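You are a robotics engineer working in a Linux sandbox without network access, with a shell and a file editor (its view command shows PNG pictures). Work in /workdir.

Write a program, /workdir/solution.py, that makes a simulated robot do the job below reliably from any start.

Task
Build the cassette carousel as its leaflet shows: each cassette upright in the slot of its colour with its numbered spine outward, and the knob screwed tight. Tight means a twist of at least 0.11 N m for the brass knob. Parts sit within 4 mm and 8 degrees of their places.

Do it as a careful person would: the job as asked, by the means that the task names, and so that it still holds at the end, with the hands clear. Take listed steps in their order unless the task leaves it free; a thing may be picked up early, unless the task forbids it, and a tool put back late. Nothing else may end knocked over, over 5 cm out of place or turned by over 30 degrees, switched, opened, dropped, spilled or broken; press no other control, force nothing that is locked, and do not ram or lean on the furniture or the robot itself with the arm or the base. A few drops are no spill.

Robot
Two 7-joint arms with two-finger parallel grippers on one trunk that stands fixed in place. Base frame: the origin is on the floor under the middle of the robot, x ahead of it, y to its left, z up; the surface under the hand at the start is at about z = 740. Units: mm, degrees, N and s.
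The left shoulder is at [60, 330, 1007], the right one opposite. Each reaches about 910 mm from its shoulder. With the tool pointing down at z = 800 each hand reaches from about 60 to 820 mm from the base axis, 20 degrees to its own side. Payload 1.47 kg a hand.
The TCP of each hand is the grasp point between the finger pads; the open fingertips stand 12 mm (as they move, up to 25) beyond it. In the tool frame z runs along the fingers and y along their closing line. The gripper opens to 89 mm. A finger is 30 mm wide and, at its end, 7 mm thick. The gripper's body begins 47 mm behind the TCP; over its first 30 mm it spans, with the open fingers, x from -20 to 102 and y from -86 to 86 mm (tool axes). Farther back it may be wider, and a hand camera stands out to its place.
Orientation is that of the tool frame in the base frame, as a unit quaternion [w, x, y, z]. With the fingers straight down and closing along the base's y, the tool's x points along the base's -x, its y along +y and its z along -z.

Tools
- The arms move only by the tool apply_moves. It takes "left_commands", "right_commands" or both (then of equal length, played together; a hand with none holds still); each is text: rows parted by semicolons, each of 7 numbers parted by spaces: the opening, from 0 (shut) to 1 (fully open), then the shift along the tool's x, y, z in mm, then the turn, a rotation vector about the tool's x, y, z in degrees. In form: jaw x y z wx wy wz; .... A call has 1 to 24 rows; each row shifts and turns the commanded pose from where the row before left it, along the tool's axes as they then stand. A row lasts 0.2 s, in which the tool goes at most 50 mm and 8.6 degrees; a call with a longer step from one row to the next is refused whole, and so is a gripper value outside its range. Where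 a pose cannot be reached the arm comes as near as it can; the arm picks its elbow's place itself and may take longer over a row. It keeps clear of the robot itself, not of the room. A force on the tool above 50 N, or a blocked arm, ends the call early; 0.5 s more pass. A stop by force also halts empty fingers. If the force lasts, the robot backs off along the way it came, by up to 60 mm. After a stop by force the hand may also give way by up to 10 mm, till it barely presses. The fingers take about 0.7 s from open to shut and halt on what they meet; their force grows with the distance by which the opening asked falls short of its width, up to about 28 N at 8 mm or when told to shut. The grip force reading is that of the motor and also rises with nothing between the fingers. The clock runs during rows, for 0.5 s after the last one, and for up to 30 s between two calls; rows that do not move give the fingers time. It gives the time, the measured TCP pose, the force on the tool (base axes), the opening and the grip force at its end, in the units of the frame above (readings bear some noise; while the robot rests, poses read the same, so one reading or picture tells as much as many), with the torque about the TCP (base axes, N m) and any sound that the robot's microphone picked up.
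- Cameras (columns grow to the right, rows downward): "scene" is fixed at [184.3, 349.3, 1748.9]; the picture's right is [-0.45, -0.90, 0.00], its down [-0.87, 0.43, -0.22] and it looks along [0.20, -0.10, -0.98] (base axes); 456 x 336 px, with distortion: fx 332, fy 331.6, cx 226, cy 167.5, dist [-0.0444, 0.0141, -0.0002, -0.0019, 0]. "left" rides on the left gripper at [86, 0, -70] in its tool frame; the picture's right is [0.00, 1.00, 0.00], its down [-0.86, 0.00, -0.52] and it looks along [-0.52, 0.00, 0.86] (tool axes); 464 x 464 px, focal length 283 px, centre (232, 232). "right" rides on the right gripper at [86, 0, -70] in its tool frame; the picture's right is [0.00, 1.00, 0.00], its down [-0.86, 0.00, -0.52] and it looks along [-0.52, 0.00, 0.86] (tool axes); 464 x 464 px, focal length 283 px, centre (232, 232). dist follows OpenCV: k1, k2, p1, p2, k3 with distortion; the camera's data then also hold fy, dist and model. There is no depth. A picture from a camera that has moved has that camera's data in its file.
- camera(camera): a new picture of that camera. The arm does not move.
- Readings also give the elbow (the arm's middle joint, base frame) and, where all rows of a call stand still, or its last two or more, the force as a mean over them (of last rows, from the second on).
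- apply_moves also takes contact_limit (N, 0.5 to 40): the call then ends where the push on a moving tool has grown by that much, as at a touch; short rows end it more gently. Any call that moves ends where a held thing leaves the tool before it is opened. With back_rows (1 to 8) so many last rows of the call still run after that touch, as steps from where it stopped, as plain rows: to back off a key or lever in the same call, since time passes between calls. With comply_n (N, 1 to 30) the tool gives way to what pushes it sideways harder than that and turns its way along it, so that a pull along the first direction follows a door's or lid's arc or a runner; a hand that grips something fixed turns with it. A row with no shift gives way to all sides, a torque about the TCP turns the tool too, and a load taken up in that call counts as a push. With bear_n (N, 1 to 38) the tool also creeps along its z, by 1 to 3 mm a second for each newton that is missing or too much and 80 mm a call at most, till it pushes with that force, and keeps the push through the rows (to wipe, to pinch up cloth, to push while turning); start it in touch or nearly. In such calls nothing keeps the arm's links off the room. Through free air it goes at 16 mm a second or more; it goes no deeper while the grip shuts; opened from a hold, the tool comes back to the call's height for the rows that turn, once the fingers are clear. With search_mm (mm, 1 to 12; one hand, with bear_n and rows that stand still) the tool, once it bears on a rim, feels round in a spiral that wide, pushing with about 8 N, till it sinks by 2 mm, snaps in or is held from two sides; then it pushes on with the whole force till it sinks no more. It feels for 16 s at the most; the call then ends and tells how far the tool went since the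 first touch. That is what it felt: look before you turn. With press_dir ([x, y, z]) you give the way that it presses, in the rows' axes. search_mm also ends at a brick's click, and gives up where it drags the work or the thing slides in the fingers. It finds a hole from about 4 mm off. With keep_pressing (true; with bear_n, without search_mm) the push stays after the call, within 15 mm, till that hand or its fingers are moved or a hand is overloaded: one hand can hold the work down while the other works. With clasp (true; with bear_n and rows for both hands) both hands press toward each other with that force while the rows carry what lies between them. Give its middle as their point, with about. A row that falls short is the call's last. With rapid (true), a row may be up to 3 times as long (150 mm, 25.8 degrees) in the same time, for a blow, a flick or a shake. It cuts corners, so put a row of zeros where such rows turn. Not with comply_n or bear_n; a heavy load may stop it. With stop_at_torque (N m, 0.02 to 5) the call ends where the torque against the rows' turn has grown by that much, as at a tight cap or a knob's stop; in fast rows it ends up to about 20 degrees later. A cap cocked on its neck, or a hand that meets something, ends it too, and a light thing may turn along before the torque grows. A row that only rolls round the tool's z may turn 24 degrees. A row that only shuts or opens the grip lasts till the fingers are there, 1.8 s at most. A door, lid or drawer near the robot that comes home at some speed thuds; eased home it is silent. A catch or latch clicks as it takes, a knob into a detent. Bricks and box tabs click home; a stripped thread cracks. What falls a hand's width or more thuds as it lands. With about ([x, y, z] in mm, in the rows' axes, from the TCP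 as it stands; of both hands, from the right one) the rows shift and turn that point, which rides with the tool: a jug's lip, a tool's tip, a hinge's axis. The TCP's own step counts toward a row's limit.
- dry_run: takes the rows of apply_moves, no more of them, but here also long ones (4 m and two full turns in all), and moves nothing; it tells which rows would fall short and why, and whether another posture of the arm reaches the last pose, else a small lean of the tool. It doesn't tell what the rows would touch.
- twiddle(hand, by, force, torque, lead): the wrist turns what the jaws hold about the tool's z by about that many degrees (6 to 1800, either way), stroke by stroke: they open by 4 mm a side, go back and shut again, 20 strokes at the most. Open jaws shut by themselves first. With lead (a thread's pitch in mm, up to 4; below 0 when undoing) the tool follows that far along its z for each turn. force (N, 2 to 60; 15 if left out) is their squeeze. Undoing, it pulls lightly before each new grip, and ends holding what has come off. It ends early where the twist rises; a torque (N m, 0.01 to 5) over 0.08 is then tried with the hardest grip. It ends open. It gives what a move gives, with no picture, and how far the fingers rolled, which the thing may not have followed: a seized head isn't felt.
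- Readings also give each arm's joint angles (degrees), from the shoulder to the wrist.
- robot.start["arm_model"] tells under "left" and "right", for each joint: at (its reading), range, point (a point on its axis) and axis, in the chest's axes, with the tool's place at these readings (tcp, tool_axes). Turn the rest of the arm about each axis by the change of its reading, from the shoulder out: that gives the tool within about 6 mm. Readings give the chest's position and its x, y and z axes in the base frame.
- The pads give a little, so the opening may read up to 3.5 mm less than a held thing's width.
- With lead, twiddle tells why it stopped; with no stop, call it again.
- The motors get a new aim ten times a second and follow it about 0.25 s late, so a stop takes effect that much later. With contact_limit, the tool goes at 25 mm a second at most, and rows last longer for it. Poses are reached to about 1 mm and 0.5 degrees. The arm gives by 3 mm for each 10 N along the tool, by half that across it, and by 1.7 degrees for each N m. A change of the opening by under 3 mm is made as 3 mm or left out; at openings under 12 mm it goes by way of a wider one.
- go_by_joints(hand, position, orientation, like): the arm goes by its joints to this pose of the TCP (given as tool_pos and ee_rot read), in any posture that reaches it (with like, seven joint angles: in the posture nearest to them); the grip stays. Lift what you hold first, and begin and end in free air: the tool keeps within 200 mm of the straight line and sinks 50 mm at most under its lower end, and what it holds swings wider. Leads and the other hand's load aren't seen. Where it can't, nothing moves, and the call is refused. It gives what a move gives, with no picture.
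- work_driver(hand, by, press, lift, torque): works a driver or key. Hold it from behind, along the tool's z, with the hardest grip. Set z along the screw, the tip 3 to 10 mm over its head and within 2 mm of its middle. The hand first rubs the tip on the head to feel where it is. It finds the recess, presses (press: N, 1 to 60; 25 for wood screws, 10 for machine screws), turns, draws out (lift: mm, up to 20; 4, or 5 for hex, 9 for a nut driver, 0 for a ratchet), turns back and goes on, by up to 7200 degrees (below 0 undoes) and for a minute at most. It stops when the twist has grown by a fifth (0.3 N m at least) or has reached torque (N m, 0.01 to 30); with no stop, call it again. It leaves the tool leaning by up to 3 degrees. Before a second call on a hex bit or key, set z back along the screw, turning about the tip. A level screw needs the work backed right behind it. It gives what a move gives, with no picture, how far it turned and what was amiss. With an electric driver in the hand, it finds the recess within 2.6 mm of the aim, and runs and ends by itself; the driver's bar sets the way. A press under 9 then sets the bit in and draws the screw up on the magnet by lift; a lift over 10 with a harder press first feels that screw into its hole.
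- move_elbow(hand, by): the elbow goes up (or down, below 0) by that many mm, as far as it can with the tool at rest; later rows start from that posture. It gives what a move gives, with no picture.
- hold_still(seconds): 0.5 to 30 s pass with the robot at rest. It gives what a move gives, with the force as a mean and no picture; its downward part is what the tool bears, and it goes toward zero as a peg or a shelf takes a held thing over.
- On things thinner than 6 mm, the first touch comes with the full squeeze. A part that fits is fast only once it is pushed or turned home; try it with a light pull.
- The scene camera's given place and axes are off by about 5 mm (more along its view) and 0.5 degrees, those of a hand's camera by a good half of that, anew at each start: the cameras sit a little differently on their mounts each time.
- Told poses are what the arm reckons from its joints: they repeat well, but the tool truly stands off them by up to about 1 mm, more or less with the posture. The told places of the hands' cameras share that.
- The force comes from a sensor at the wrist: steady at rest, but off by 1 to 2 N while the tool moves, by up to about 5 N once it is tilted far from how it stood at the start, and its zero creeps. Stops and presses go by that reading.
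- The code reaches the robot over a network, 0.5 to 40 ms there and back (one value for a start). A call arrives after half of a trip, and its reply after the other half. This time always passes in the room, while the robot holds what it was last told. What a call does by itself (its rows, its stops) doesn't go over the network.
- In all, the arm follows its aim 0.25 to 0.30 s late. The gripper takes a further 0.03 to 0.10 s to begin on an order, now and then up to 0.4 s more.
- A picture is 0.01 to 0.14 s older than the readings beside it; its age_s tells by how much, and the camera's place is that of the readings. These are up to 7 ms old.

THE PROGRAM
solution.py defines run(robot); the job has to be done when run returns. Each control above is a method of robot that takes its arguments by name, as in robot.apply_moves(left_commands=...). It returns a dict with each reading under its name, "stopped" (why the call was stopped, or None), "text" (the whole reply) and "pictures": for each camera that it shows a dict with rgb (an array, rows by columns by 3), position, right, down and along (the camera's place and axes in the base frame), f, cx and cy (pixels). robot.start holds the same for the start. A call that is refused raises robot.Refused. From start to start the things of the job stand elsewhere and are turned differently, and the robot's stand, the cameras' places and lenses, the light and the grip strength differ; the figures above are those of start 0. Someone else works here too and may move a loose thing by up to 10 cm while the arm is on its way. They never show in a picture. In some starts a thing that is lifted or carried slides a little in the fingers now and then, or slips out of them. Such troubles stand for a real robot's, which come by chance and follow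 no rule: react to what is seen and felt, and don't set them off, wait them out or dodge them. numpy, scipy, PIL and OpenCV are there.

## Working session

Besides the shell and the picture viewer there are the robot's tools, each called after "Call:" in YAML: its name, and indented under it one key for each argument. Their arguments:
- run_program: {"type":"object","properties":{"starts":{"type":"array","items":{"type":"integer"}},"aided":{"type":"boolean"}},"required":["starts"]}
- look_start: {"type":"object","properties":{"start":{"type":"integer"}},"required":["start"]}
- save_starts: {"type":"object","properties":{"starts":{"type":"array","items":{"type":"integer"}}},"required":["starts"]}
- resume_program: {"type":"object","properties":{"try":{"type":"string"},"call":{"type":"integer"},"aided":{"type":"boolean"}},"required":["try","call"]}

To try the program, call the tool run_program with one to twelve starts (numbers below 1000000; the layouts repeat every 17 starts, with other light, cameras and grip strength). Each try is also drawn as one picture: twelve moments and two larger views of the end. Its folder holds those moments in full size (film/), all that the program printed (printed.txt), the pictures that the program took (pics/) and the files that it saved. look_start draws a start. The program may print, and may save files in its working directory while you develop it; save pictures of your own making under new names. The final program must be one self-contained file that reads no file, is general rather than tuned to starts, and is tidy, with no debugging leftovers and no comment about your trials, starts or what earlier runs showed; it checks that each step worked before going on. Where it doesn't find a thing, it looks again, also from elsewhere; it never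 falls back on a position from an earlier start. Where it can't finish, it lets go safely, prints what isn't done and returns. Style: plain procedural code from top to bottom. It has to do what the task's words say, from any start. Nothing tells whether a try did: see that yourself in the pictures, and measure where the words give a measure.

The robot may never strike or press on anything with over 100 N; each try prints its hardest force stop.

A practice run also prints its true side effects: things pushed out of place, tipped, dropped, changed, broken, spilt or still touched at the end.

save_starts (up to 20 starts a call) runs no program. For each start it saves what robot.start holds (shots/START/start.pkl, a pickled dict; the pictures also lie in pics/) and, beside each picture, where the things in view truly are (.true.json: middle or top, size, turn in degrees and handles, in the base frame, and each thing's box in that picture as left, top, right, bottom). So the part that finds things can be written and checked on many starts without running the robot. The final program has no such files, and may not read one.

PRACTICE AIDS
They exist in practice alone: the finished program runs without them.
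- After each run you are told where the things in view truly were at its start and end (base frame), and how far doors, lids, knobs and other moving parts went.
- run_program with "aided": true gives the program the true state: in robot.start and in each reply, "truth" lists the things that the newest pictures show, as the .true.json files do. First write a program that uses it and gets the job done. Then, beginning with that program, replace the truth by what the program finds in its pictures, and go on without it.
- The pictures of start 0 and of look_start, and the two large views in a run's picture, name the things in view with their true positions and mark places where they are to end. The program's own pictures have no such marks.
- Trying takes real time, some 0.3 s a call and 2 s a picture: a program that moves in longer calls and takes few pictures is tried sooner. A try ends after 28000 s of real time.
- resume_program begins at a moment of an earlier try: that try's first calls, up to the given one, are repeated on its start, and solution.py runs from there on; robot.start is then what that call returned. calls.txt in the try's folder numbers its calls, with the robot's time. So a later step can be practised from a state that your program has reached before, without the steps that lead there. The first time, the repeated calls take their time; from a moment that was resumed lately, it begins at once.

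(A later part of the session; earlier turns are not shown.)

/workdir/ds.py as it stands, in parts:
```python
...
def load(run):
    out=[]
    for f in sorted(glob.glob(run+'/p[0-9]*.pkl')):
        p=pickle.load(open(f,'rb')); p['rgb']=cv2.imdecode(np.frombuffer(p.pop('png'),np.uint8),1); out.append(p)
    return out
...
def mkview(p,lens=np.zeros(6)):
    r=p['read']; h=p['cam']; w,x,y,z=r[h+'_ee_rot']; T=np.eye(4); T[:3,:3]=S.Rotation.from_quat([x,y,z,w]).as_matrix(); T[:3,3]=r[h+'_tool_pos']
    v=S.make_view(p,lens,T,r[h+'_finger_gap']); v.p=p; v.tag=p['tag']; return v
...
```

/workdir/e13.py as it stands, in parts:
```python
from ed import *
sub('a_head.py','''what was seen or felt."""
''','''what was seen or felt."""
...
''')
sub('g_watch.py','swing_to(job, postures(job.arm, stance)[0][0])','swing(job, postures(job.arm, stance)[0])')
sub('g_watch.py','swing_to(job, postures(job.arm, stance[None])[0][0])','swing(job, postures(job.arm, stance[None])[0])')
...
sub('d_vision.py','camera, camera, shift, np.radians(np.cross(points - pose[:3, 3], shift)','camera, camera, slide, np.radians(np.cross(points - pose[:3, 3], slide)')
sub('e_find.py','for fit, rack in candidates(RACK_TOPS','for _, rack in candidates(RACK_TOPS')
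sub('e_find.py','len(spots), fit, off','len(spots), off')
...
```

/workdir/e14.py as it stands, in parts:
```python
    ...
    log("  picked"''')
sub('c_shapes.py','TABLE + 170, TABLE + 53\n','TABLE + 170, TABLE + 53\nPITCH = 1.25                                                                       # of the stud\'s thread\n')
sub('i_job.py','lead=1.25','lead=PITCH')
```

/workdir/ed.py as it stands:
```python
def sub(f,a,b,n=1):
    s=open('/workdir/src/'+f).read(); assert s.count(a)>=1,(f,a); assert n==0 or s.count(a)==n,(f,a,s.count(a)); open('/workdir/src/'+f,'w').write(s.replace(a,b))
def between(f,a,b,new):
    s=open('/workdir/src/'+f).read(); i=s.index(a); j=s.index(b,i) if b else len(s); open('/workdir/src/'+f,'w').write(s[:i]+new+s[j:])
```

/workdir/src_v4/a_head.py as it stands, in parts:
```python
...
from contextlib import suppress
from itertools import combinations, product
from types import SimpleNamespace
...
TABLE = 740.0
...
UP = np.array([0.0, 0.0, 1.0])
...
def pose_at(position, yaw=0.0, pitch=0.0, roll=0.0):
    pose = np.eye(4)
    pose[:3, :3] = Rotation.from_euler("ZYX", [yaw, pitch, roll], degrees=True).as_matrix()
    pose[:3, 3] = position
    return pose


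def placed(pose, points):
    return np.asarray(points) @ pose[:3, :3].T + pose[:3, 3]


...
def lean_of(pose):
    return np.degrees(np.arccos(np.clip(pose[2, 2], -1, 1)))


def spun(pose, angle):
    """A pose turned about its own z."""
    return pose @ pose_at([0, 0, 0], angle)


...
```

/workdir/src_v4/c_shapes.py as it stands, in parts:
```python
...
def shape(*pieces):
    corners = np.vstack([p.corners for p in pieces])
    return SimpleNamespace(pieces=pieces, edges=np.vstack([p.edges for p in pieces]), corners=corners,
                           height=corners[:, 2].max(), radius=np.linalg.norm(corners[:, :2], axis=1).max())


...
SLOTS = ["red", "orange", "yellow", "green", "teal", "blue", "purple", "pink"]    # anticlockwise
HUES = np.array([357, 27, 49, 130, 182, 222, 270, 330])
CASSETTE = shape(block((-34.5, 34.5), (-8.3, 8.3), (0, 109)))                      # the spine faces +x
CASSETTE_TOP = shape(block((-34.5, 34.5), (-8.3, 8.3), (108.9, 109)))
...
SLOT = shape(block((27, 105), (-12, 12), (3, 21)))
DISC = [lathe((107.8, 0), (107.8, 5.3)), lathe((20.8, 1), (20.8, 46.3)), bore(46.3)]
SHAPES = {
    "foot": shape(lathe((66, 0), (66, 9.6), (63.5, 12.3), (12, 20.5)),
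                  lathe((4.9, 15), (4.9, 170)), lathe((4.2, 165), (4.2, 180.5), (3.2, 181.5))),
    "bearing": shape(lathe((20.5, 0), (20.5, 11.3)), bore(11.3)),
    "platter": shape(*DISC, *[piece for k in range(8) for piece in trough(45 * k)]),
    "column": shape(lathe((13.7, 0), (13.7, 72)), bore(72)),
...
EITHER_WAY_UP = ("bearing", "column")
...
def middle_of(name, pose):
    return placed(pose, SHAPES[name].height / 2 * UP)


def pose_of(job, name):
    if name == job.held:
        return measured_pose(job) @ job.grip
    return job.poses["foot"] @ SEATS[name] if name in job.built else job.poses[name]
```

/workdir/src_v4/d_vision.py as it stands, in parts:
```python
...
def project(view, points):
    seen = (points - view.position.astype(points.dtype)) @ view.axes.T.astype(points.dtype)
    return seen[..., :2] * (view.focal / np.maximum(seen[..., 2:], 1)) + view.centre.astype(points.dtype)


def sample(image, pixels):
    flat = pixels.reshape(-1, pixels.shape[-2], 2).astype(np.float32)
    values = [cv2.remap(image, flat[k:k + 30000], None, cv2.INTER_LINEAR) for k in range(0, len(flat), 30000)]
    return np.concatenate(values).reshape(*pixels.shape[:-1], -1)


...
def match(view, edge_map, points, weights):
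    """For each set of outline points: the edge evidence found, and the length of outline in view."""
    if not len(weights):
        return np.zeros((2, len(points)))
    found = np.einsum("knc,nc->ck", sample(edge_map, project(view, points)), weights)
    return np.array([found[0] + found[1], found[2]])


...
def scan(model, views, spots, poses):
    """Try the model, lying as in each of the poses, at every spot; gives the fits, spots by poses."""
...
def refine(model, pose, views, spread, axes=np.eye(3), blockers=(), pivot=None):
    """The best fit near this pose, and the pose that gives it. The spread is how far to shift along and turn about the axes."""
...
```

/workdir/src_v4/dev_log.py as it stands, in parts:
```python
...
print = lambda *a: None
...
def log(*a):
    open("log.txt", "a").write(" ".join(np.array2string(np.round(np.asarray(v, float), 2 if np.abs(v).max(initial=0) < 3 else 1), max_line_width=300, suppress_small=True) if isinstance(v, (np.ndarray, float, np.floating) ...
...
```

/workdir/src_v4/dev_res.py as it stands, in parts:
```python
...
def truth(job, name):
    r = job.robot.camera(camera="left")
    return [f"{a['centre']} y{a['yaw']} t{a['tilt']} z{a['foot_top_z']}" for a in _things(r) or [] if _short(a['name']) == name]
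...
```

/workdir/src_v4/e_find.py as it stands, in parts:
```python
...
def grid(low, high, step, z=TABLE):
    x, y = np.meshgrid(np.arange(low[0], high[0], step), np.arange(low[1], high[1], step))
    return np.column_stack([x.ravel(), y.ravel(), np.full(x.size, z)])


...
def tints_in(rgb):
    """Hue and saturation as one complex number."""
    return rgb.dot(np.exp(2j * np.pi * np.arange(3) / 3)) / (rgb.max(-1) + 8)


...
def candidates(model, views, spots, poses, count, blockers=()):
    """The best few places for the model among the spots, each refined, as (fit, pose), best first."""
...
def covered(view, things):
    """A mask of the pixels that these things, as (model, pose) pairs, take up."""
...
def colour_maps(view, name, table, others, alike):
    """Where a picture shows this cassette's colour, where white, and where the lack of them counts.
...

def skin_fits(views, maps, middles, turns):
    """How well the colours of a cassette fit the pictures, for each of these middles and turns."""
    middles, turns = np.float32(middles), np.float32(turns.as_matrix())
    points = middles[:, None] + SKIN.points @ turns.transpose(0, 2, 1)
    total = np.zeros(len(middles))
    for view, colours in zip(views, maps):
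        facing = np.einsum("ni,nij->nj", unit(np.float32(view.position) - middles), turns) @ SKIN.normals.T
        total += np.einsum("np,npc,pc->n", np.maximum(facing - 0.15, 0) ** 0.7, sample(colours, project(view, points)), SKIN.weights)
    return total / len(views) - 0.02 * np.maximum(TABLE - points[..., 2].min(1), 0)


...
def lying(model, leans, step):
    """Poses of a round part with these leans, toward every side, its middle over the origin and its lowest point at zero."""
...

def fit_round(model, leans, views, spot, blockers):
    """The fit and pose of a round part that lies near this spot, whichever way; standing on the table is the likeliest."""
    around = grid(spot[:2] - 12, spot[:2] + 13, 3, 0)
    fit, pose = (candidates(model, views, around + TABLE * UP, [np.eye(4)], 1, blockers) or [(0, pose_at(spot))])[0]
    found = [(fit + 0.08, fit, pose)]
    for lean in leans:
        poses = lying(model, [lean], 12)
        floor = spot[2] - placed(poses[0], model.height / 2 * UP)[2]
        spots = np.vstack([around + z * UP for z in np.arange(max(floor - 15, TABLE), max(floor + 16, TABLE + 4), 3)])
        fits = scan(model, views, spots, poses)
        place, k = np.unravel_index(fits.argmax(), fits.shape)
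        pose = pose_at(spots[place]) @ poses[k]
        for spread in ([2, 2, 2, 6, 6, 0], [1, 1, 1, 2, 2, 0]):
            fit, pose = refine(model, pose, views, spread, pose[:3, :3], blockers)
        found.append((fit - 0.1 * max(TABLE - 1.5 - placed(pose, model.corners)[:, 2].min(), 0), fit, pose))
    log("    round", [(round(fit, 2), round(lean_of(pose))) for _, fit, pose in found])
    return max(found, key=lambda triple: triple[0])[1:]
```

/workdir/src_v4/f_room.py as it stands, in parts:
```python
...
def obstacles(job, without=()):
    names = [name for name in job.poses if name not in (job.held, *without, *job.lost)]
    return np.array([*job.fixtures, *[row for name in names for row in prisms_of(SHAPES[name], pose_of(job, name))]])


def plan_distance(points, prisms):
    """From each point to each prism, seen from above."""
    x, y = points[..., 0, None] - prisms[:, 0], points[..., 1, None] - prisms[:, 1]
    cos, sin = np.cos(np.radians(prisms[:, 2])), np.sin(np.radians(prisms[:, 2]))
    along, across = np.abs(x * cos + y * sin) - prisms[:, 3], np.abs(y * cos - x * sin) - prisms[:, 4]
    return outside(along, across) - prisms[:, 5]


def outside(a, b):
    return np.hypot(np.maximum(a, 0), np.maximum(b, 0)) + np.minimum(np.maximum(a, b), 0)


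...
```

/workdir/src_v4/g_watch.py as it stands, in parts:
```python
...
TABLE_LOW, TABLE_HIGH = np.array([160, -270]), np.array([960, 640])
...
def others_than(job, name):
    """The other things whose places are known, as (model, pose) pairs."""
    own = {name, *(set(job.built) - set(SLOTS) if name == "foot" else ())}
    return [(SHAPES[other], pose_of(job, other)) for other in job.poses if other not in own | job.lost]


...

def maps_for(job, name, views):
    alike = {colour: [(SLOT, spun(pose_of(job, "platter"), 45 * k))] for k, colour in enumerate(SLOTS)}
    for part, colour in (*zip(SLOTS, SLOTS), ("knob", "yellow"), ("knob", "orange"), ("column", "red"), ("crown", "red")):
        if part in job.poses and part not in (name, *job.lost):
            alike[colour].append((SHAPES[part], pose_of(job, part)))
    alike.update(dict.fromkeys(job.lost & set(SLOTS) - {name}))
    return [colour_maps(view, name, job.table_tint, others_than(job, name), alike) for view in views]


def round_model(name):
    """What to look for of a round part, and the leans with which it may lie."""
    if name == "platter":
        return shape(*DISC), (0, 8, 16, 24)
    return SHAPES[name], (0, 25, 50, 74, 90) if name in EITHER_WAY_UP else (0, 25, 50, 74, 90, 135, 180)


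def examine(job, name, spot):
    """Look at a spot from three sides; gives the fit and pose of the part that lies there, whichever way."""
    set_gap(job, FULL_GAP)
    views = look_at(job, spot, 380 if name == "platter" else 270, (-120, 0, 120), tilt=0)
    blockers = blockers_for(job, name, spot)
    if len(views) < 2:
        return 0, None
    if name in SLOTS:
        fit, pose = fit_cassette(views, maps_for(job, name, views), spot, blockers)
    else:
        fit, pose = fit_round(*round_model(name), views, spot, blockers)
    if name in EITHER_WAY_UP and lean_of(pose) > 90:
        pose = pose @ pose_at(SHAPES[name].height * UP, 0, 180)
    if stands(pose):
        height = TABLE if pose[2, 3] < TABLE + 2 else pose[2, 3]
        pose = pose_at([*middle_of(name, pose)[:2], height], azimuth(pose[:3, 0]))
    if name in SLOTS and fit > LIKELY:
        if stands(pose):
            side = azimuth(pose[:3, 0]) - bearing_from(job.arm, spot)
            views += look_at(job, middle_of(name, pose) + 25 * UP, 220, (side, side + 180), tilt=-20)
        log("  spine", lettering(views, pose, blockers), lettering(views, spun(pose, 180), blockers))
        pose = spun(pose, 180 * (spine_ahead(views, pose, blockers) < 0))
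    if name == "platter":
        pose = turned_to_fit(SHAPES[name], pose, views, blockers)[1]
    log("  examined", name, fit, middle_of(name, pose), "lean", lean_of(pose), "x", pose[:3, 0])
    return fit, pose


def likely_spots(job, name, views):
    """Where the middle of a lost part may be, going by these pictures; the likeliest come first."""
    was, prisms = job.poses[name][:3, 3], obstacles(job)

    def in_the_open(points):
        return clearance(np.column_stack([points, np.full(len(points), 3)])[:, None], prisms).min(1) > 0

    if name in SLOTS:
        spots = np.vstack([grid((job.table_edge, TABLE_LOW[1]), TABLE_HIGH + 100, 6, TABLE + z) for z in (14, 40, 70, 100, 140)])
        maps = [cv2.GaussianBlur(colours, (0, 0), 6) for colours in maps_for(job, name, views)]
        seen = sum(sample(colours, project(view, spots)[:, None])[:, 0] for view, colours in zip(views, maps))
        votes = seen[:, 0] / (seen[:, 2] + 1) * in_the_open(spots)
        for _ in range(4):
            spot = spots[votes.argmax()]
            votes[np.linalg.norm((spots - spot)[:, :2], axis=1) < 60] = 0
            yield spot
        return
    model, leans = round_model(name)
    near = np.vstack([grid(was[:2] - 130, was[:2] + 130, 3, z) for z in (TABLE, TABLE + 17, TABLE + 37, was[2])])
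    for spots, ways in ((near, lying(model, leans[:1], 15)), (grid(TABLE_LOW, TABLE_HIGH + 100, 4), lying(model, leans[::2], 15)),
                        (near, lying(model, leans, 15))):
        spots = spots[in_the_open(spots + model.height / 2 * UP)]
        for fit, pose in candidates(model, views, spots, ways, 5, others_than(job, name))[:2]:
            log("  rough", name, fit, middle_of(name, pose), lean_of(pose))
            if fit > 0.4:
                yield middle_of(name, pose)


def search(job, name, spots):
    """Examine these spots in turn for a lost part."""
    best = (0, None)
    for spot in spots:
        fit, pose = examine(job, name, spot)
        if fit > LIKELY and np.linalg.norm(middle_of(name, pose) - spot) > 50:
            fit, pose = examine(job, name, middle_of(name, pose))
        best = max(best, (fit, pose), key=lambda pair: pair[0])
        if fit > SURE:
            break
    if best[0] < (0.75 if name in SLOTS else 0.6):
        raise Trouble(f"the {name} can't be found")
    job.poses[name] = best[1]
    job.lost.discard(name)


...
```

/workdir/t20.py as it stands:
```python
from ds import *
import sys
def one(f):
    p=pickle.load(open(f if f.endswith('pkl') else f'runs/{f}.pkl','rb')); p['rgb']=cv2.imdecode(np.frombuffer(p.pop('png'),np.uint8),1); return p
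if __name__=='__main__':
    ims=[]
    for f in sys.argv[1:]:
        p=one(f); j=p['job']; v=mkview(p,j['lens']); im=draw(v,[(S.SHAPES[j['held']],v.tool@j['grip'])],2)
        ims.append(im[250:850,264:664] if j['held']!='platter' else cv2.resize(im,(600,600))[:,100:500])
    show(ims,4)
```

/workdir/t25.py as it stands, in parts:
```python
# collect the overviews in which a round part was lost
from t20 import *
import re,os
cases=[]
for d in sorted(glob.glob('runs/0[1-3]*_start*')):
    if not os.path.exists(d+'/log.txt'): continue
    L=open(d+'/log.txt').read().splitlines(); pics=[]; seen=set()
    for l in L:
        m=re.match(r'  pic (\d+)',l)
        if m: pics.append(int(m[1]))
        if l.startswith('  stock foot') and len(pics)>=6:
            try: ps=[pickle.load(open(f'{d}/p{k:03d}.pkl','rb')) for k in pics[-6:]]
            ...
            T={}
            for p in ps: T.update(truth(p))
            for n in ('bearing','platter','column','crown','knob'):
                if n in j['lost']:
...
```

View /workdir/v/m.png

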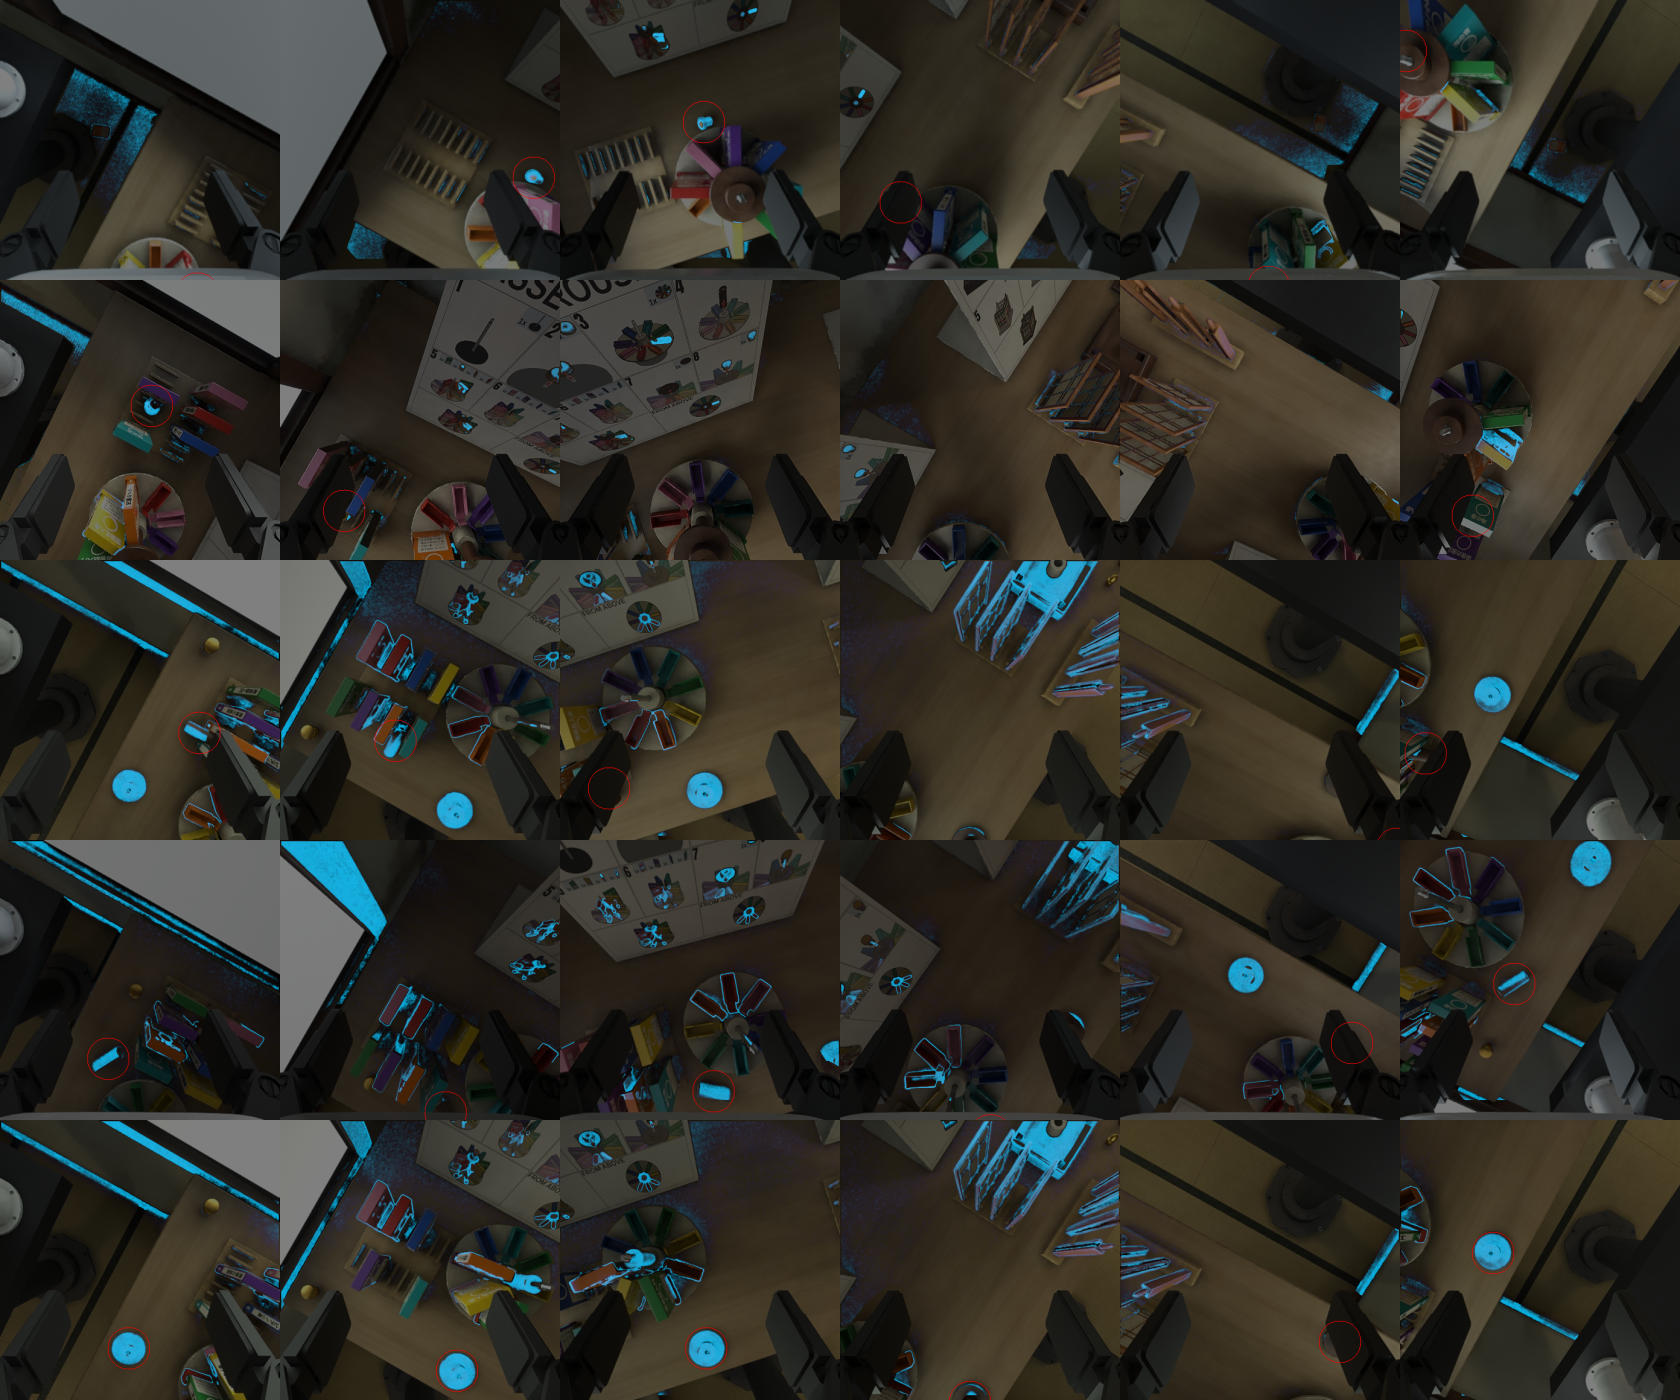

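```bash
cd /workdir && cat ed.py && cat > e15.py <<'E'
from ed import *
sub('c_shapes.py','''CASSETTE = shape(block''','''BRASS, DARK_WOOD = (5, 0.48, 0.65), (-14, 0.3, 0.45)              # the hue less the table's, and the range of saturation
STUFF = {"bearing": BRASS, "knob": BRASS, "column": DARK_WOOD, "crown": DARK_WOOD}
CASSETTE = shape(block''')
sub('e_find.py','''def skin_fits(''','''def stuff_maps(view, name, table, others, alike):
    """Where a picture shows what a round part is made of, leaving out things that look alike, and where the lack of it counts."""
    tints, likenesses = tints_in(view.rgb) * abs(table) / table, []
    for hue, palest, deepest in (STUFF[name], (0, 0.3 * abs(table), 1.25 * abs(table))):
        along = tints / np.exp(1j * np.radians(hue))
        likenesses.append(np.exp(-np.abs(along - np.clip(along.real, palest, deepest)) / 0.03))
    own = cv2.medianBlur(np.float32(likenesses[0] / (sum(likenesses) + 0.1)), 5) * (1 - 0.9 * covered(view, alike))
    return np.float32(np.dstack([own, 1 - 0.5 * covered(view, others)]) * view.sharp[..., 2:])


def skin_fits(''')
between('g_watch.py','def maps_for(','def examine(','''def maps_for(job, name, views):
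    """Maps of each picture: the first shows where it has the part's colour, the last where the lack of that counts."""
    alike = {colour: [(SLOT, spun(pose_of(job, "platter"), 45 * k))] for k, colour in enumerate(SLOTS)}
    for part, colour in (*zip(SLOTS, SLOTS), ("bearing", "yellow"), ("knob", "yellow"), ("knob", "orange"),
                         ("column", "red"), ("crown", "red")):
        if part in job.poses and part not in (name, *job.lost):
            alike[colour].append((SHAPES[part], pose_of(job, part)))
    if name in STUFF:
        nearest = alike["yellow" if STUFF[name] == BRASS else "red"]
        return [stuff_maps(view, name, job.table_tint, others_than(job, name), nearest) for view in views]
    alike.update(dict.fromkeys(job.lost & set(SLOTS) - {name}))
    return [colour_maps(view, name, job.table_tint, others_than(job, name), alike) for view in views]


def spots_by_colour(job, name, views, plan):
    """Where above these spots of the table the middle of a part may be, going by its colour; the likeliest come first."""
    prisms, size = obstacles(job, [name]), max(SHAPES[name].height, 2 * SHAPES[name].radius)
    beside, layers = np.float32(plan_distance(plan, prisms)), []
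    for height in range(12, 200, 12):
        gaps = outside(beside, np.float32(TABLE + height - prisms[:, 6]))
        borne = np.minimum(gaps[:, prisms[:, 4] < 150].min(1), height) < 0.65 * size
        layers.append(plan[(gaps.min(1) > 3) & borne] + height * UP)
    spots, seen = np.vstack(layers), 0
    for view, maps in zip(views, maps_for(job, name, views)):
        blurred = cv2.GaussianBlur(maps, (0, 0), 6 if name in SLOTS else 0.2 * size)
        seen += sample(blurred, project(view, spots)[:, None])[:, 0]
    votes = seen[:, 0] / (seen[:, -1] + 1)
    for _ in range(4):
        spot = spots[votes.argmax()]
        log("  vote", name, votes.max(), spot)
        votes[np.linalg.norm((spots - spot)[:, :2], axis=1) < 60] = 0
        yield spot


def round_model(name):
    """What to look for of a round part, and the leans with which it may lie."""
    if name == "platter":
        return shape(*DISC), (0, 8, 16, 24, 36, 48, 60, 72, 168)
    return SHAPES[name], (0, 25, 50, 74, 90) if name in EITHER_WAY_UP else (0, 25, 50, 74, 90, 135, 157, 180)


''')
E
python3 e15.py; grep -n "def examine" -A3 src/g_watch.py | head
```

```text
def sub(f,a,b,n=1):
    s=open('/workdir/src/'+f).read(); assert s.count(a)>=1,(f,a); assert n==0 or s.count(a)==n,(f,a,s.count(a)); open('/workdir/src/'+f,'w').write(s.replace(a,b))
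def between(f,a,b,new):
    s=open('/workdir/src/'+f).read(); i=s.index(a); j=s.index(b,i) if b else len(s); open('/workdir/src/'+f,'w').write(s[:i]+new+s[j:])
244:def examine(job, name, spot):
245-    """Look at a spot from three sides; gives the fit and pose of the part that lies there, whichever way."""
246-    set_gap(job, FULL_GAP)
247-    views = look_at(job, spot, 380 if name == "platter" else 270, (-120, 0, 120), tilt=0)
```

```bash
cd /workdir && cat > e15.py <<'E'
from ed import *
between('g_watch.py','def likely_spots(','def search(','''def likely_spots(job, name, views):
    """Where the middle of a lost part may be, going by these pictures; the likeliest come first."""
    plan = grid((job.table_edge, TABLE_LOW[1]), TABLE_HIGH + 100, 6)
    if name != "platter":
        yield from spots_by_colour(job, name, views, plan)
        return
    model, leans = round_model(name)
    for some in (leans[:1], leans[1:4], leans[4:]):
        for fit, pose in candidates(model, views, plan, lying(model, some, 10), 3, others_than(job, name))[:1]:
            log("  rough", name, fit, middle_of(name, pose), lean_of(pose))
            yield middle_of(name, pose)


''')
sub('g_watch.py',"(0, 8, 16, 24, 36, 48, 60, 72, 168)","(0, 8, 16, 24, 48, 60, 70)")
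sub('g_watch.py','''        fit, pose = fit_round(*round_model(name), views, spot, blockers)
''','''        spots = [spot, *islice(spots_by_colour(job, name, views, grid(spot[:2] - 70, spot[:2] + 70, 3)), name in STUFF)]
        fit, pose = fit_round(*round_model(name), views, spots, blockers)
''')
sub('a_head.py','combinations, product','combinations, islice, product')
between('e_find.py','def fit_round(',None,'''def fit_round(model, leans, views, middles, blockers):
    """The fit and pose of a round part whose middle is near one of these, whichever way; standing on the table is the likeliest."""
    around = np.vstack([grid(middle[:2] - 12, middle[:2] + 13, 3, middle[2]) for middle in middles])
    fit, pose = (candidates(model, views, around * [1, 1, 0] + TABLE * UP, [np.eye(4)], 2, blockers) or [(0, pose_at(middles[0]))])[0]
    found = [(fit + 0.08, fit, pose)]
    for lean in leans:
        poses = lying(model, [lean], 12)
        spots = np.vstack([around + (z - placed(poses[0], model.height / 2 * UP)[2]) * UP for z in range(-15, 16, 3)])
        spots = np.unique(np.maximum(spots, [-np.inf, -np.inf, TABLE]), axis=0)
        fits = scan(model, views, spots, poses)
        place, k = np.unravel_index(fits.argmax(), fits.shape)
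        pose = pose_at(spots[place]) @ poses[k]
        for spread in ([2, 2, 2, 6, 6, 0], [1, 1, 1, 2, 2, 0]):
            fit, pose = refine(model, pose, views, spread, pose[:3, :3], blockers)
        found.append((fit - 0.1 * max(TABLE - 1.5 - placed(pose, model.corners)[:, 2].min(), 0), fit, pose))
    log("    round", [(round(fit, 2), round(lean_of(pose))) for _, fit, pose in found])
    return max(found, key=lambda triple: triple[0])[1:]
''')
E
python3 e15.py; ./mk.sh dev_log.py; cat > t28.py <<'E'
from t20 import *
from types import SimpleNamespace
import time
C=pickle.load(open('lostround.pkl','rb'))
LOG=[]
S.log=lambda *a: LOG.append(a)
for i,(d,ks,n,t) in enumerate(C):
    if not t or len(sys.argv)>1 and str(i) not in sys.argv[1:]: continue
    ps=[one(f'{d}/p{k:03d}.pkl') for k in ks]; j=SimpleNamespace(**ps[0]['job']); vs=[mkview(p,j.lens) for p in ps]
    LOG.clear(); t0=time.time(); sp=list(S.likely_spots(j,n,vs))
    print(i,n,t['tilt'],t['centre'],f'{time.time()-t0:.1f}s',' | '.join(f"{a[2]:.2f} {np.round(s-t['centre']).astype(int)}" for a,s in zip(LOG,sp)))
E
OMP_NUM_THREADS=1 python3 t28.py; head -30 t16.py
```

```text
Still running in the background as job /tmp/bash_jobs.1000/a33908714aef (pid 4954).
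```

```bash
cat /tmp/bash_jobs.1000/a33908714aef/stdout /tmp/bash_jobs.1000/a33908714aef/stderr; top -bn1 | head -12
```

```text
top - 10:47:13 up  3:23,  0 users,  load average: 1.00, 0.97, 1.09
Tasks: 82 total, 2 running, 80 sleep, 0 d-sleep, 0 stopped, 0 zombie
%Cpu(s): 48.8 us,  0.0 sy,  0.0 ni, 41.9 id,  0.0 wa,  0.0 hi,  2.3 si,  7.0 st 
MiB Mem :   3984.7 total,   3293.3 free,    530.8 used,    394.0 buff/cache     
MiB Swap:      0.0 total,      0.0 free,      0.0 used.   3454.0 avail Mem 

  PID USER      PR  NI    VIRT    RES    SHR S  %CPU  %MEM     TIME+ COMMAND
 4962 agent     20   0  594844 283944  56980 R  99.1   7.0   9:14.73 python3.13
 1796 root      20   0   22380  16248   5052 S   5.0   0.4   3:22.74 python3.13
    1 root      10 -10   66052  13508   9956 S   0.0   0.3   0:50.43 process_a+
    2 root      20   0       0      0      0 S   0.0   0.0   0:00.00 kthreadd
    3 root      20   0       0      0      0 S   0.0   0.0   0:00.00 pool_work+
```

```bash
kill -- -$(cat /tmp/bash_jobs.1000/a33908714aef/pid); cd /workdir && cat > e15.py <<'E'
from ed import *
between('g_watch.py','def likely_spots(','def search(','''def likely_spots(job, name, views):
    """Where the middle of a lost part may be, going by these pictures; the likeliest come first."""
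    plan = grid((job.table_edge, TABLE_LOW[1]), TABLE_HIGH + 100, 6)
    if name != "platter":
        yield from spots_by_colour(job, name, views, plan)
        return
    model, leans = round_model(name)
    near = grid(job.poses[name][:2, 3] - 160, job.poses[name][:2, 3] + 160, 4)
    for spots, ways in ((plan, lying(model, leans[:1], 20)), (near, lying(model, leans[1:], 20))):
        for fit, pose in candidates(model, views, spots, ways, 3, others_than(job, name))[:1]:
            log("  rough", name, fit, middle_of(name, pose), lean_of(pose))
            yield middle_of(name, pose)


''')
E
python3 e15.py; ./mk.sh dev_log.py; OMP_NUM_THREADS=1 timeout 500 python3 -u t28.py 0 3 5 6 7 8 11 12 14 15 17 18 21 22 23 1 19; head -30 t16.py
```

```text
0 knob 74 [712.0, 109.0, 755.0] 0.4s 0.33 [ 4 -1 -3] | 0.10 [-296  287   -3] | 0.09 [-296   77   -3] | 0.09 [-218    5  117]
1 platter 0 [703.0, -48.0, 763.0] 27.0s 0.99 [-1 -1  0] | 0.61 [-4  1 15]
3 knob 0 [586.0, 102.0, 931.0] 0.4s 0.62 [-8 -6  1] | 0.29 [ -68  -18 -107] | 0.18 [ 52   0 -71] | 0.14 [ 112   12 -155]
5 column 0 [610.0, 86.0, 853.0] 0.5s 0.34 [10  4  7] | 0.25 [-50  -2  67] | 0.23 [ 46 424 -77] | 0.21 [208 424 -77]
6 crown 0 [491.0, -141.0, 750.0] 0.6s 0.50 [3 3 2] | 0.27 [ 93 129 182] | 0.22 [183 621  38] | 0.20 [39 51 38]
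7 knob 0 [610.0, 86.0, 933.0] 0.5s 0.41 [ -2 -14 -13] | 0.19 [ -50  -50 -145] | 0.08 [ -80    4 -109] | 0.07 [ 100  178 -157]
8 bearing 0 [638.0, 187.0, 745.0] 0.7s 0.52 [ 4 -1  7] | 0.21 [-422  281   19] | 0.16 [238 -43  19] | 0.13 [-422  -73   19]
11 knob 160 [407.0, 422.0, 773.0] 0.5s 0.23 [ 1 -8  3] | 0.18 [-191   52  -21] | 0.18 [ 475 -266  -21] | 0.13 [-191 -302  -21]
12 bearing 0 [575.0, 217.0, 745.0] 0.5s 0.47 [-3  5  7] | 0.14 [111 167 103] | 0.11 [ 27 119   7] | 0.10 [141 113   7]
14 column 71 [554.0, 379.0, 765.0] 0.7s 0.24 [-6 -1 11] | 0.23 [264 227  11] | 0.20 [42 53 11] | 0.19 [204 149 119]
15 crown 0 [480.0, 177.0, 750.0] 0.5s 0.52 [-4  3  2] | 0.30 [ 92 -15 146] | 0.21 [338 429  38] | 0.20 [284 357 134]
17 crown 0 [519.0, 5.0, 750.0] 0.5s 0.29 [-47 589  38] | 0.26 [ 13 583  38] | 0.24 [ 73 589  38] | 0.19 [ 55 529 122]
18 bearing 0 [518.0, 3.0, 745.0] 0.5s 0.49 [ 0 -3  7] | 0.15 [-102  393   19] | 0.12 [-102  195   19] | 0.10 [-102   51   19]
19 platter 70 [664.0, 14.0, 844.0] 30.4s 0.27 [299 -92 -81] | 0.33 [ -4 -15   5]
21 column 90 [426.0, 176.0, 753.0] 0.6s 0.27 [-2 -2 -1] | 0.25 [292 334  23] | 0.18 [ 88 142  59] | 0.16 [ 58 -14  83]
22 crown 0 [567.0, 87.0, 899.0] 0.6s 0.53 [ 1 21 33] | 0.36 [ 61  27 -39] | 0.24 [ 151  423 -111] | 0.24 [-35 -27  33]
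23 knob 74 [389.0, 220.0, 755.0] 0.5s 0.40 [-1 -4 -3] | 0.26 [119  14  -3] | 0.25 [185 -22 141] | 0.21 [215  50  21]
from ds import *
import sys,time,glob
OUT=[]
S.log=lambda *a: OUT.append(' '.join(str(np.round(v,2)) if isinstance(v,(np.ndarray,float,np.floating)) else str(v) for v in a))
def loadn(run,n):
    out=[]
    for f in sorted(glob.glob(run+'/p[0-9]*.pkl'))[:n]:
        p=pickle.load(open(f,'rb')); p['rgb']=cv2.imdecode(np.frombuffer(p.pop('png'),np.uint8),1); out.append(p)
    return out
for run in sys.argv[1:]:
    P=loadn(run,9); OUT.clear()
    k=int(run.split('start')[1])%17
    st=pickle.load(open(f'shots/{k}/start.pkl','rb'))
    job=S.SimpleNamespace(arm=S.arm_of(st,'left'),lens=np.zeros(6),poses={},built=[],lost=set(),fixtures=[],table_edge=0.,table_tint=0j,held=None)
    V=[mkview(p) for p in P]
    S.look_round=lambda job,spot:V[6:9]
    t=time.time(); r=S.find_all(job,V[:6])
    T={}
    for p in P: T.update(truth(p))
    e=[]
    if r is None:
        for n in S.ORDER:
            if n in T:
                d=np.linalg.norm(job.poses[n][:2,3]-T[n]['centre'][:2])
                e.append(f"{n[:3]}:{d:.1f}"+(f"/{S.wrap(S.azimuth(job.poses[n][:3,0])-T[n]['yaw']+90):.0f}" if n in S.SLOTS+['platter'] else ''))
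    print(run[5:],r,f'{time.time()-t:.0f}s',[l for l in OUT if l.startswith('rack')],' '.join(e),flush=True)
```

```bash
cd /workdir && sed -e "s/for n in ('bearing','platter','column','crown','knob'):/for n in S.SLOTS:/; s/lostround/lostcas/; s/print(len(cases)-1.*$/pass/" t25.py > t25b.py && python3 t25b.py && cat > t29.py <<'E'
from t20 import *
from types import SimpleNamespace
import importlib.util,subprocess
C=pickle.load(open('lostcas.pkl','rb'))
old={}
exec(''.join(open(f).read() for f in sorted(glob.glob('src_v4/[a-z]_*.py'))),old); old['log']=S.log=lambda *a:None
R=[]
for i,(d,ks,n,t) in enumerate(C):
    if not t or t['centre'][2]<700: continue
    ps=[one(f'{d}/p{k:03d}.pkl') for k in ks]; j=SimpleNamespace(**ps[0]['job']); vs=[mkview(p,j.lens) for p in ps]
    r=[]
    for f in (old['likely_spots'],S.likely_spots):
        e=np.linalg.norm(np.array(list(f(j,n,vs)))-t['centre'],axis=1); r+=[e[0],e.min()]
    R.append(r)
    if max(r)>55: print(i,d,n,t['centre'],t['tilt'],np.round(r))
print(len(R),np.median(R,0),(np.array(R)>60).sum(0))
E
cat > t30.py <<'E'
# replay examinations of round parts
from t20 import *
from types import SimpleNamespace
import re,os,time
S.log=lambda *a:None; S.set_gap=lambda *a:None
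rng=np.random.default_rng(0)
for d in sorted(glob.glob('runs/03*_start*')):
    L=open(d+'/log.txt').read().splitlines(); pics=[]; seen=set()
    for l in L:
        m=re.match(r'  pic (\d+)',l)
        if m: pics.append(int(m[1]))
        m=re.match(r'  examined (bearing|platter|column|crown|knob) (\S+) \[(.*?)\]',l)
        if m:
            n=m[1]; was=np.array(m[3].split(),float)
            ps=[one(f'{d}/p{k:03d}.pkl') for k in pics[-3:]]; j=SimpleNamespace(**ps[-1]['job']); vs=[mkview(p,j.lens) for p in ps]
            T={}
            for p in ps: T.update(truth(p))
            t=T.get(n); near=t and np.linalg.norm(was-t['centre'])<90
            key=(n,tuple(np.round((t['centre'] if near else was)/np.array(30.))),near and t['tilt'])
            if key in seen: continue
            seen.add(key)
            spot=t['centre']+rng.normal(0,6 if n=='platter' else 20,3) if near else was
            S.look_at=lambda *a,**k:vs
            t0=time.time(); fit,pose=S.examine(j,n,spot)
            print(d[5:],pics[-1],n,'old',m[2],f'new {fit:.2f} {time.time()-t0:.0f}s lean {S.lean_of(pose):.0f}',(t['tilt'],np.round(S.middle_of(n,pose)-t['centre'])) if near else 'FALSE SPOT',flush=True)
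E
(OMP_NUM_THREADS=1 timeout 550 python3 -u t29.py > o29.txt 2>&1 &) ; OMP_NUM_THREADS=1 timeout 550 python3 -u t30.py; cat o29.txt
```

```text
030_start1 13 column old 1.5 new 1.50 3s lean 0 (0, array([ 0., -0.,  0.]))
030_start1 18 crown old 1.32 new 1.32 3s lean 0 (0, array([-0., -0., -0.]))
030_start12 15 knob old 1.04 new 1.04 3s lean 0 (0, array([0., 0., 0.]))
030_start13 13 knob old 1.08 new 1.08 3s lean 0 (0, array([-0.,  0.,  0.]))
030_start2 52 knob old 0.89 new 0.89 2s lean 0 (0, array([-1., -0.,  0.]))
030_start4 13 crown old 1.06 new 1.06 3s lean 0 (0, array([-0.,  1., -0.]))
030_start4 27 platter old 0.93 new 0.93 4s lean 0 (0, array([-0.,  1.,  0.]))
031_start19 93 knob old 0.78 new 0.78 3s lean 0 (0, array([-0.,  1.,  0.]))
031_start19 96 knob old 0.79 new 0.79 3s lean 169 FALSE SPOT
031_start19 167 knob old 0.9 new 0.90 2s lean 0 (0, array([-0.,  0.,  0.]))
031_start19 181 knob old 0.51 new 0.55 4s lean 8 FALSE SPOT
031_start19 184 knob old 0.67 new 0.67 3s lean 75 (74, array([ 1.,  0., -1.]))
031_start19 190 knob old 0.26 new 0.26 3s lean 91 FALSE SPOT
031_start19 196 knob old 0.37 new 0.34 4s lean 83 FALSE SPOT
031_start19 223 knob old 0.31 new 0.37 3s lean 100 FALSE SPOT
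031_start19 232 knob old 0.74 new 0.74 2s lean 175 FALSE SPOT
031_start19 237 knob old 0.8 new 0.80 2s lean 97 (96, array([ 1.,  1., -1.]))
031_start19 242 knob old 1. new 1.00 3s lean 0 (0, array([1., 1., 0.]))
031_start20 15 crown old 1.28 new 1.28 3s lean 0 (0, array([-0.,  0., -0.]))
031_start20 107 knob old 0.77 new 0.77 4s lean 0 (5, array([ 1., -2., -0.]))
031_start21 13 crown old 1.28 new 1.28 3s lean 0 (0, array([-0.,  1., -0.]))
031_start23 22 platter old 0.92 new 0.92 4s lean 0 (0, array([-0., -1.,  0.]))
031_start23 32 platter old 0.98 new 0.98 4s lean 0 (0, array([-1., -1.,  0.]))
031_start25 24 platter old 0.86 new 0.86 4s lean 0 (0, array([ 0., -0.,  0.]))
031_start26 13 knob old 1.09 new 1.09 3s lean 0 (0, array([-0.,  2.,  0.]))
035_start19 8 knob old 0.83 new 0.83 4s lean 0 (0, array([0., 1., 1.]))
036_start22 22 platter old 0.88 new 0.88 4s lean 0 (0, array([-0., -1.,  0.]))
036_start22 59 crown old 1.2 new 1.20 2s lean 0 (0, array([-0., -0., -0.]))
036_start22 74 knob old 0.67 new 0.68 4s lean 0 (0, array([-1., -0.,  2.]))
036_start22 77 knob old 0.28 new 0.28 4s lean 130 FALSE SPOT
036_start22 80 knob old 0.33 new 0.33 3s lean 90 FALSE SPOT
036_start22 83 knob old 0.18 new 0.33 3s lean 90 FALSE SPOT
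036_start22 94 knob old 0.96 new 0.96 4s lean 0 (0, array([ 0., -1.,  0.]))
036_start27 18 bearing old 0.37 new 0.61 2s lean 23 FALSE SPOT
036_start27 21 bearing old 0.23 new 0.32 3s lean 51 FALSE SPOT
036_start27 24 bearing old 0.96 new 0.96 2s lean 0 (0, array([1., 1., 1.]))
036_start27 38 platter old 1.01 new 1.01 4s lean 0 (0, array([1., 1., 0.]))
036_start27 91 knob old 0.35 new 0.56 3s lean 154 (160, array([-0.,  2., -1.]))
036_start27 94 knob old 0.23 new 0.24 3s lean 73 FALSE SPOT
036_start27 97 knob old 0.37 new 0.42 4s lean 0 FALSE SPOT
036_start27 100 knob old 0.27 new 0.52 4s lean 156 FALSE SPOT
036_start27 109 knob old 0.35 new 0.54 5s lean 171 FALSE SPOT
036_start27 115 knob old 0.37 new 0.53 3s lean 26 FALSE SPOT
036_start27 118 knob old 0.27 new 0.56 4s lean 160 FALSE SPOT
036_start27 169 knob old 0.11 new 0.22 2s lean 130 FALSE SPOT
036_start27 172 knob old 0.41 new 0.42 4s lean 0 FALSE SPOT
036_start28 20 bearing old 1.05 new 1.05 1s lean 0 (0, array([-0., -0.,  1.]))
036_start28 41 column old 0.28 new 0.62 2s lean 90 (71, array([ -2.,   0., -11.]))
036_start28 44 column old 0.58 new 0.41 2s lean 79 FALSE SPOT
036_start28 52 column old 1.28 new 1.28 3s lean 0 (180, array([ 0., -0.,  0.]))
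036_start28 78 crown old 1.23 new 1.23 3s lean 0 (0, array([-0.,  1., -0.]))
036_start29 20 knob old 1.05 new 1.05 3s lean 0 (0, array([-1., -0.,  0.]))
036_start29 34 platter old 1.22 new 1.22 4s lean 9 (171, array([ 4., -4., 40.]))
036_start29 37 crown old 0.35 new 0.34 6s lean 126 FALSE SPOT
036_start29 40 crown old 0.3 new 0.37 5s lean 89 FALSE SPOT
036_start29 43 crown old 0.3 new 0.37 5s lean 90 FALSE SPOT
036_start29 46 crown old 0.3 new 0.35 6s lean 89 FALSE SPOT
036_start29 58 crown old 0.3 new 0.29 5s lean 89 FALSE SPOT
036_start29 82 crown old 0.26 new 0.30 7s lean 136 FALSE SPOT
036_start29 88 crown old 0.27 new 0.35 5s lean 88 FALSE SPOT
036_start29 100 crown old 0.25 new 0.35 6s lean 86 FALSE SPOT
036_start29 106 crown old 0.25 new 0.22 5s lean 90 FALSE SPOT
036_start29 109 crown old 0.28 new 0.31 6s lean 78 FALSE SPOT
036_start30 13 knob old 1.04 new 1.04 3s lean 0 (0, array([-0., -0.,  0.]))
036_start30 23 bearing old 0.98 new 0.98 2s lean 0 (0, array([-1., -1.,  1.]))
036_start31 18 bearing old 0.87 new 0.87 1s lean 0 FALSE SPOT
036_start31 34 column old 0.3 new 0.84 4s lean 76 FALSE SPOT
036_start31 37 column old 0.32 new 1.08 3s lean 86 FALSE SPOT
036_start31 40 column old 0.95 new 0.95 2s lean 90 (90, array([ 0., -0.,  1.]))
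036_start31 45 column old 1.14 new 1.14 3s lean 0 (0, array([ 0., -0.,  0.]))
036_start31 77 knob old 0.26 new 0.31 4s lean 54 FALSE SPOT
036_start31 83 knob old 0.32 new 0.32 4s lean 87 FALSE SPOT
036_start31 98 knob old 0.25 new 0.31 3s lean 0 FALSE SPOT
036_start31 110 knob old 0.26 new 0.29 3s lean 54 FALSE SPOT
036_start31 113 knob old 0.25 new 0.32 4s lean 0 FALSE SPOT
036_start31 125 knob old 0.18 new 0.15 3s lean 0 FALSE SPOT
036_start31 128 knob old 0.32 new 0.43 3s lean 90 FALSE SPOT
036_start31 143 knob old 0.22 new 0.31 3s lean 136 FALSE SPOT
Traceback (most recent call last):
  File "/workdir/t29.py", line 13, in <module>
    e=np.linalg.norm(np.array(list(f(j,n,vs)))-t['centre'],axis=1); r+=[e[0],e.min()]
                              ~~~~^^^^^^^^^^^
  File "<string>", line 1293, in likely_spots
  File "<string>", line 1246, in maps_for
AttributeError: 'types.SimpleNamespace' object has no attribute 'table_tint'
```

```bash
cd /workdir && sed -i "s/^    r=\[\]/    if not hasattr(j,'table_tint'): continue\n    r=[]/" t29.py && python3 - <<'E'
s=open('t30.py').read()
s=s[:s.index("            print(d[5:]")]+'''            if n=='platter': continue
            M=S.maps_for(j,n,vs); seen_=sum(m[cv2.erode(S.covered(v,[(S.SHAPES[n],pose)]),np.ones((5,5),np.uint8))>0].sum(0) for v,m in zip(vs,M))
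            e=np.linalg.norm(S.middle_of(n,pose)-t['centre']) if t else -1
            OUT.append((e>8,round(fit,2),round(float(seen_[0]/(seen_[1]+1)),2),n,d[5:],pics[-1],round(e),round(S.lean_of(pose)),t and t['tilt']))
for o in sorted(OUT):
    if o[0] and (o[1]>.4 or o[2]>.2) or not o[0] and (o[1]<.9 or o[2]<.5): print(*o)
'''
open('t30.py','w').write(s.replace("rng=np","OUT=[]; rng=np"))
E
(OMP_NUM_THREADS=1 timeout 550 python3 -u t29.py > o29.txt 2>&1 &) ; OMP_NUM_THREADS=1 timeout 550 python3 -u t30.py; cat o29.txt
```

```text
False 0.52 0.47 knob 036_start27 100 3 156 160
False 0.53 0.39 knob 036_start27 115 3 26 160
False 0.56 0.38 knob 036_start27 118 3 160 160
False 0.56 0.43 knob 036_start27 91 2 154 160
False 0.67 0.43 knob 031_start19 184 1 75 74
False 0.68 1.14 knob 036_start22 74 2 0 0
False 0.74 0.53 knob 031_start19 232 -1 175 None
False 0.77 0.7 knob 031_start20 107 2 0 5
False 0.78 0.66 knob 031_start19 93 1 0 0
False 0.8 0.44 knob 031_start19 237 1 97 96
False 0.83 0.85 knob 035_start19 8 1 0 0
False 0.84 0.56 column 036_start31 34 7 76 90
False 0.87 0.69 bearing 036_start31 18 -1 0 None
False 0.89 0.67 knob 030_start2 52 1 0 0
True 0.22 0.23 knob 036_start27 169 302 130 160
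True 0.41 0.02 column 036_start28 44 360 79 71
True 0.42 0.03 knob 036_start27 172 120 0 160
True 0.42 0.33 knob 036_start27 97 19 0 160
True 0.43 0.01 knob 036_start31 128 110 90 74
True 0.54 0.51 knob 036_start27 109 8 171 160
True 0.55 0.01 knob 031_start19 181 195 8 74
True 0.61 0.04 bearing 036_start27 18 346 23 0
True 0.62 0.41 column 036_start28 41 11 90 71
True 0.79 0.0 knob 031_start19 96 102 169 0
10 runs/030_start12 green [648.0, 493.0, 798.0] 0 [84. 65. 27. 27.]
26 runs/031_start25 orange [588.0, 216.0, 771.0] 106 [59. 36. 60. 37.]
27 runs/031_start26 yellow [595.0, 23.0, 843.0] 26 [45. 45. 63. 63.]
28 runs/031_start26 orange [581.0, 90.0, 831.0] 0 [51. 51. 56. 56.]
31 runs/036_start27 orange [322.0, 430.0, 784.0] 101 [120. 120. 237.  60.]
21 [37.14618205 35.03831591 37.1907767  36.06645484] [2 2 3 1]
```

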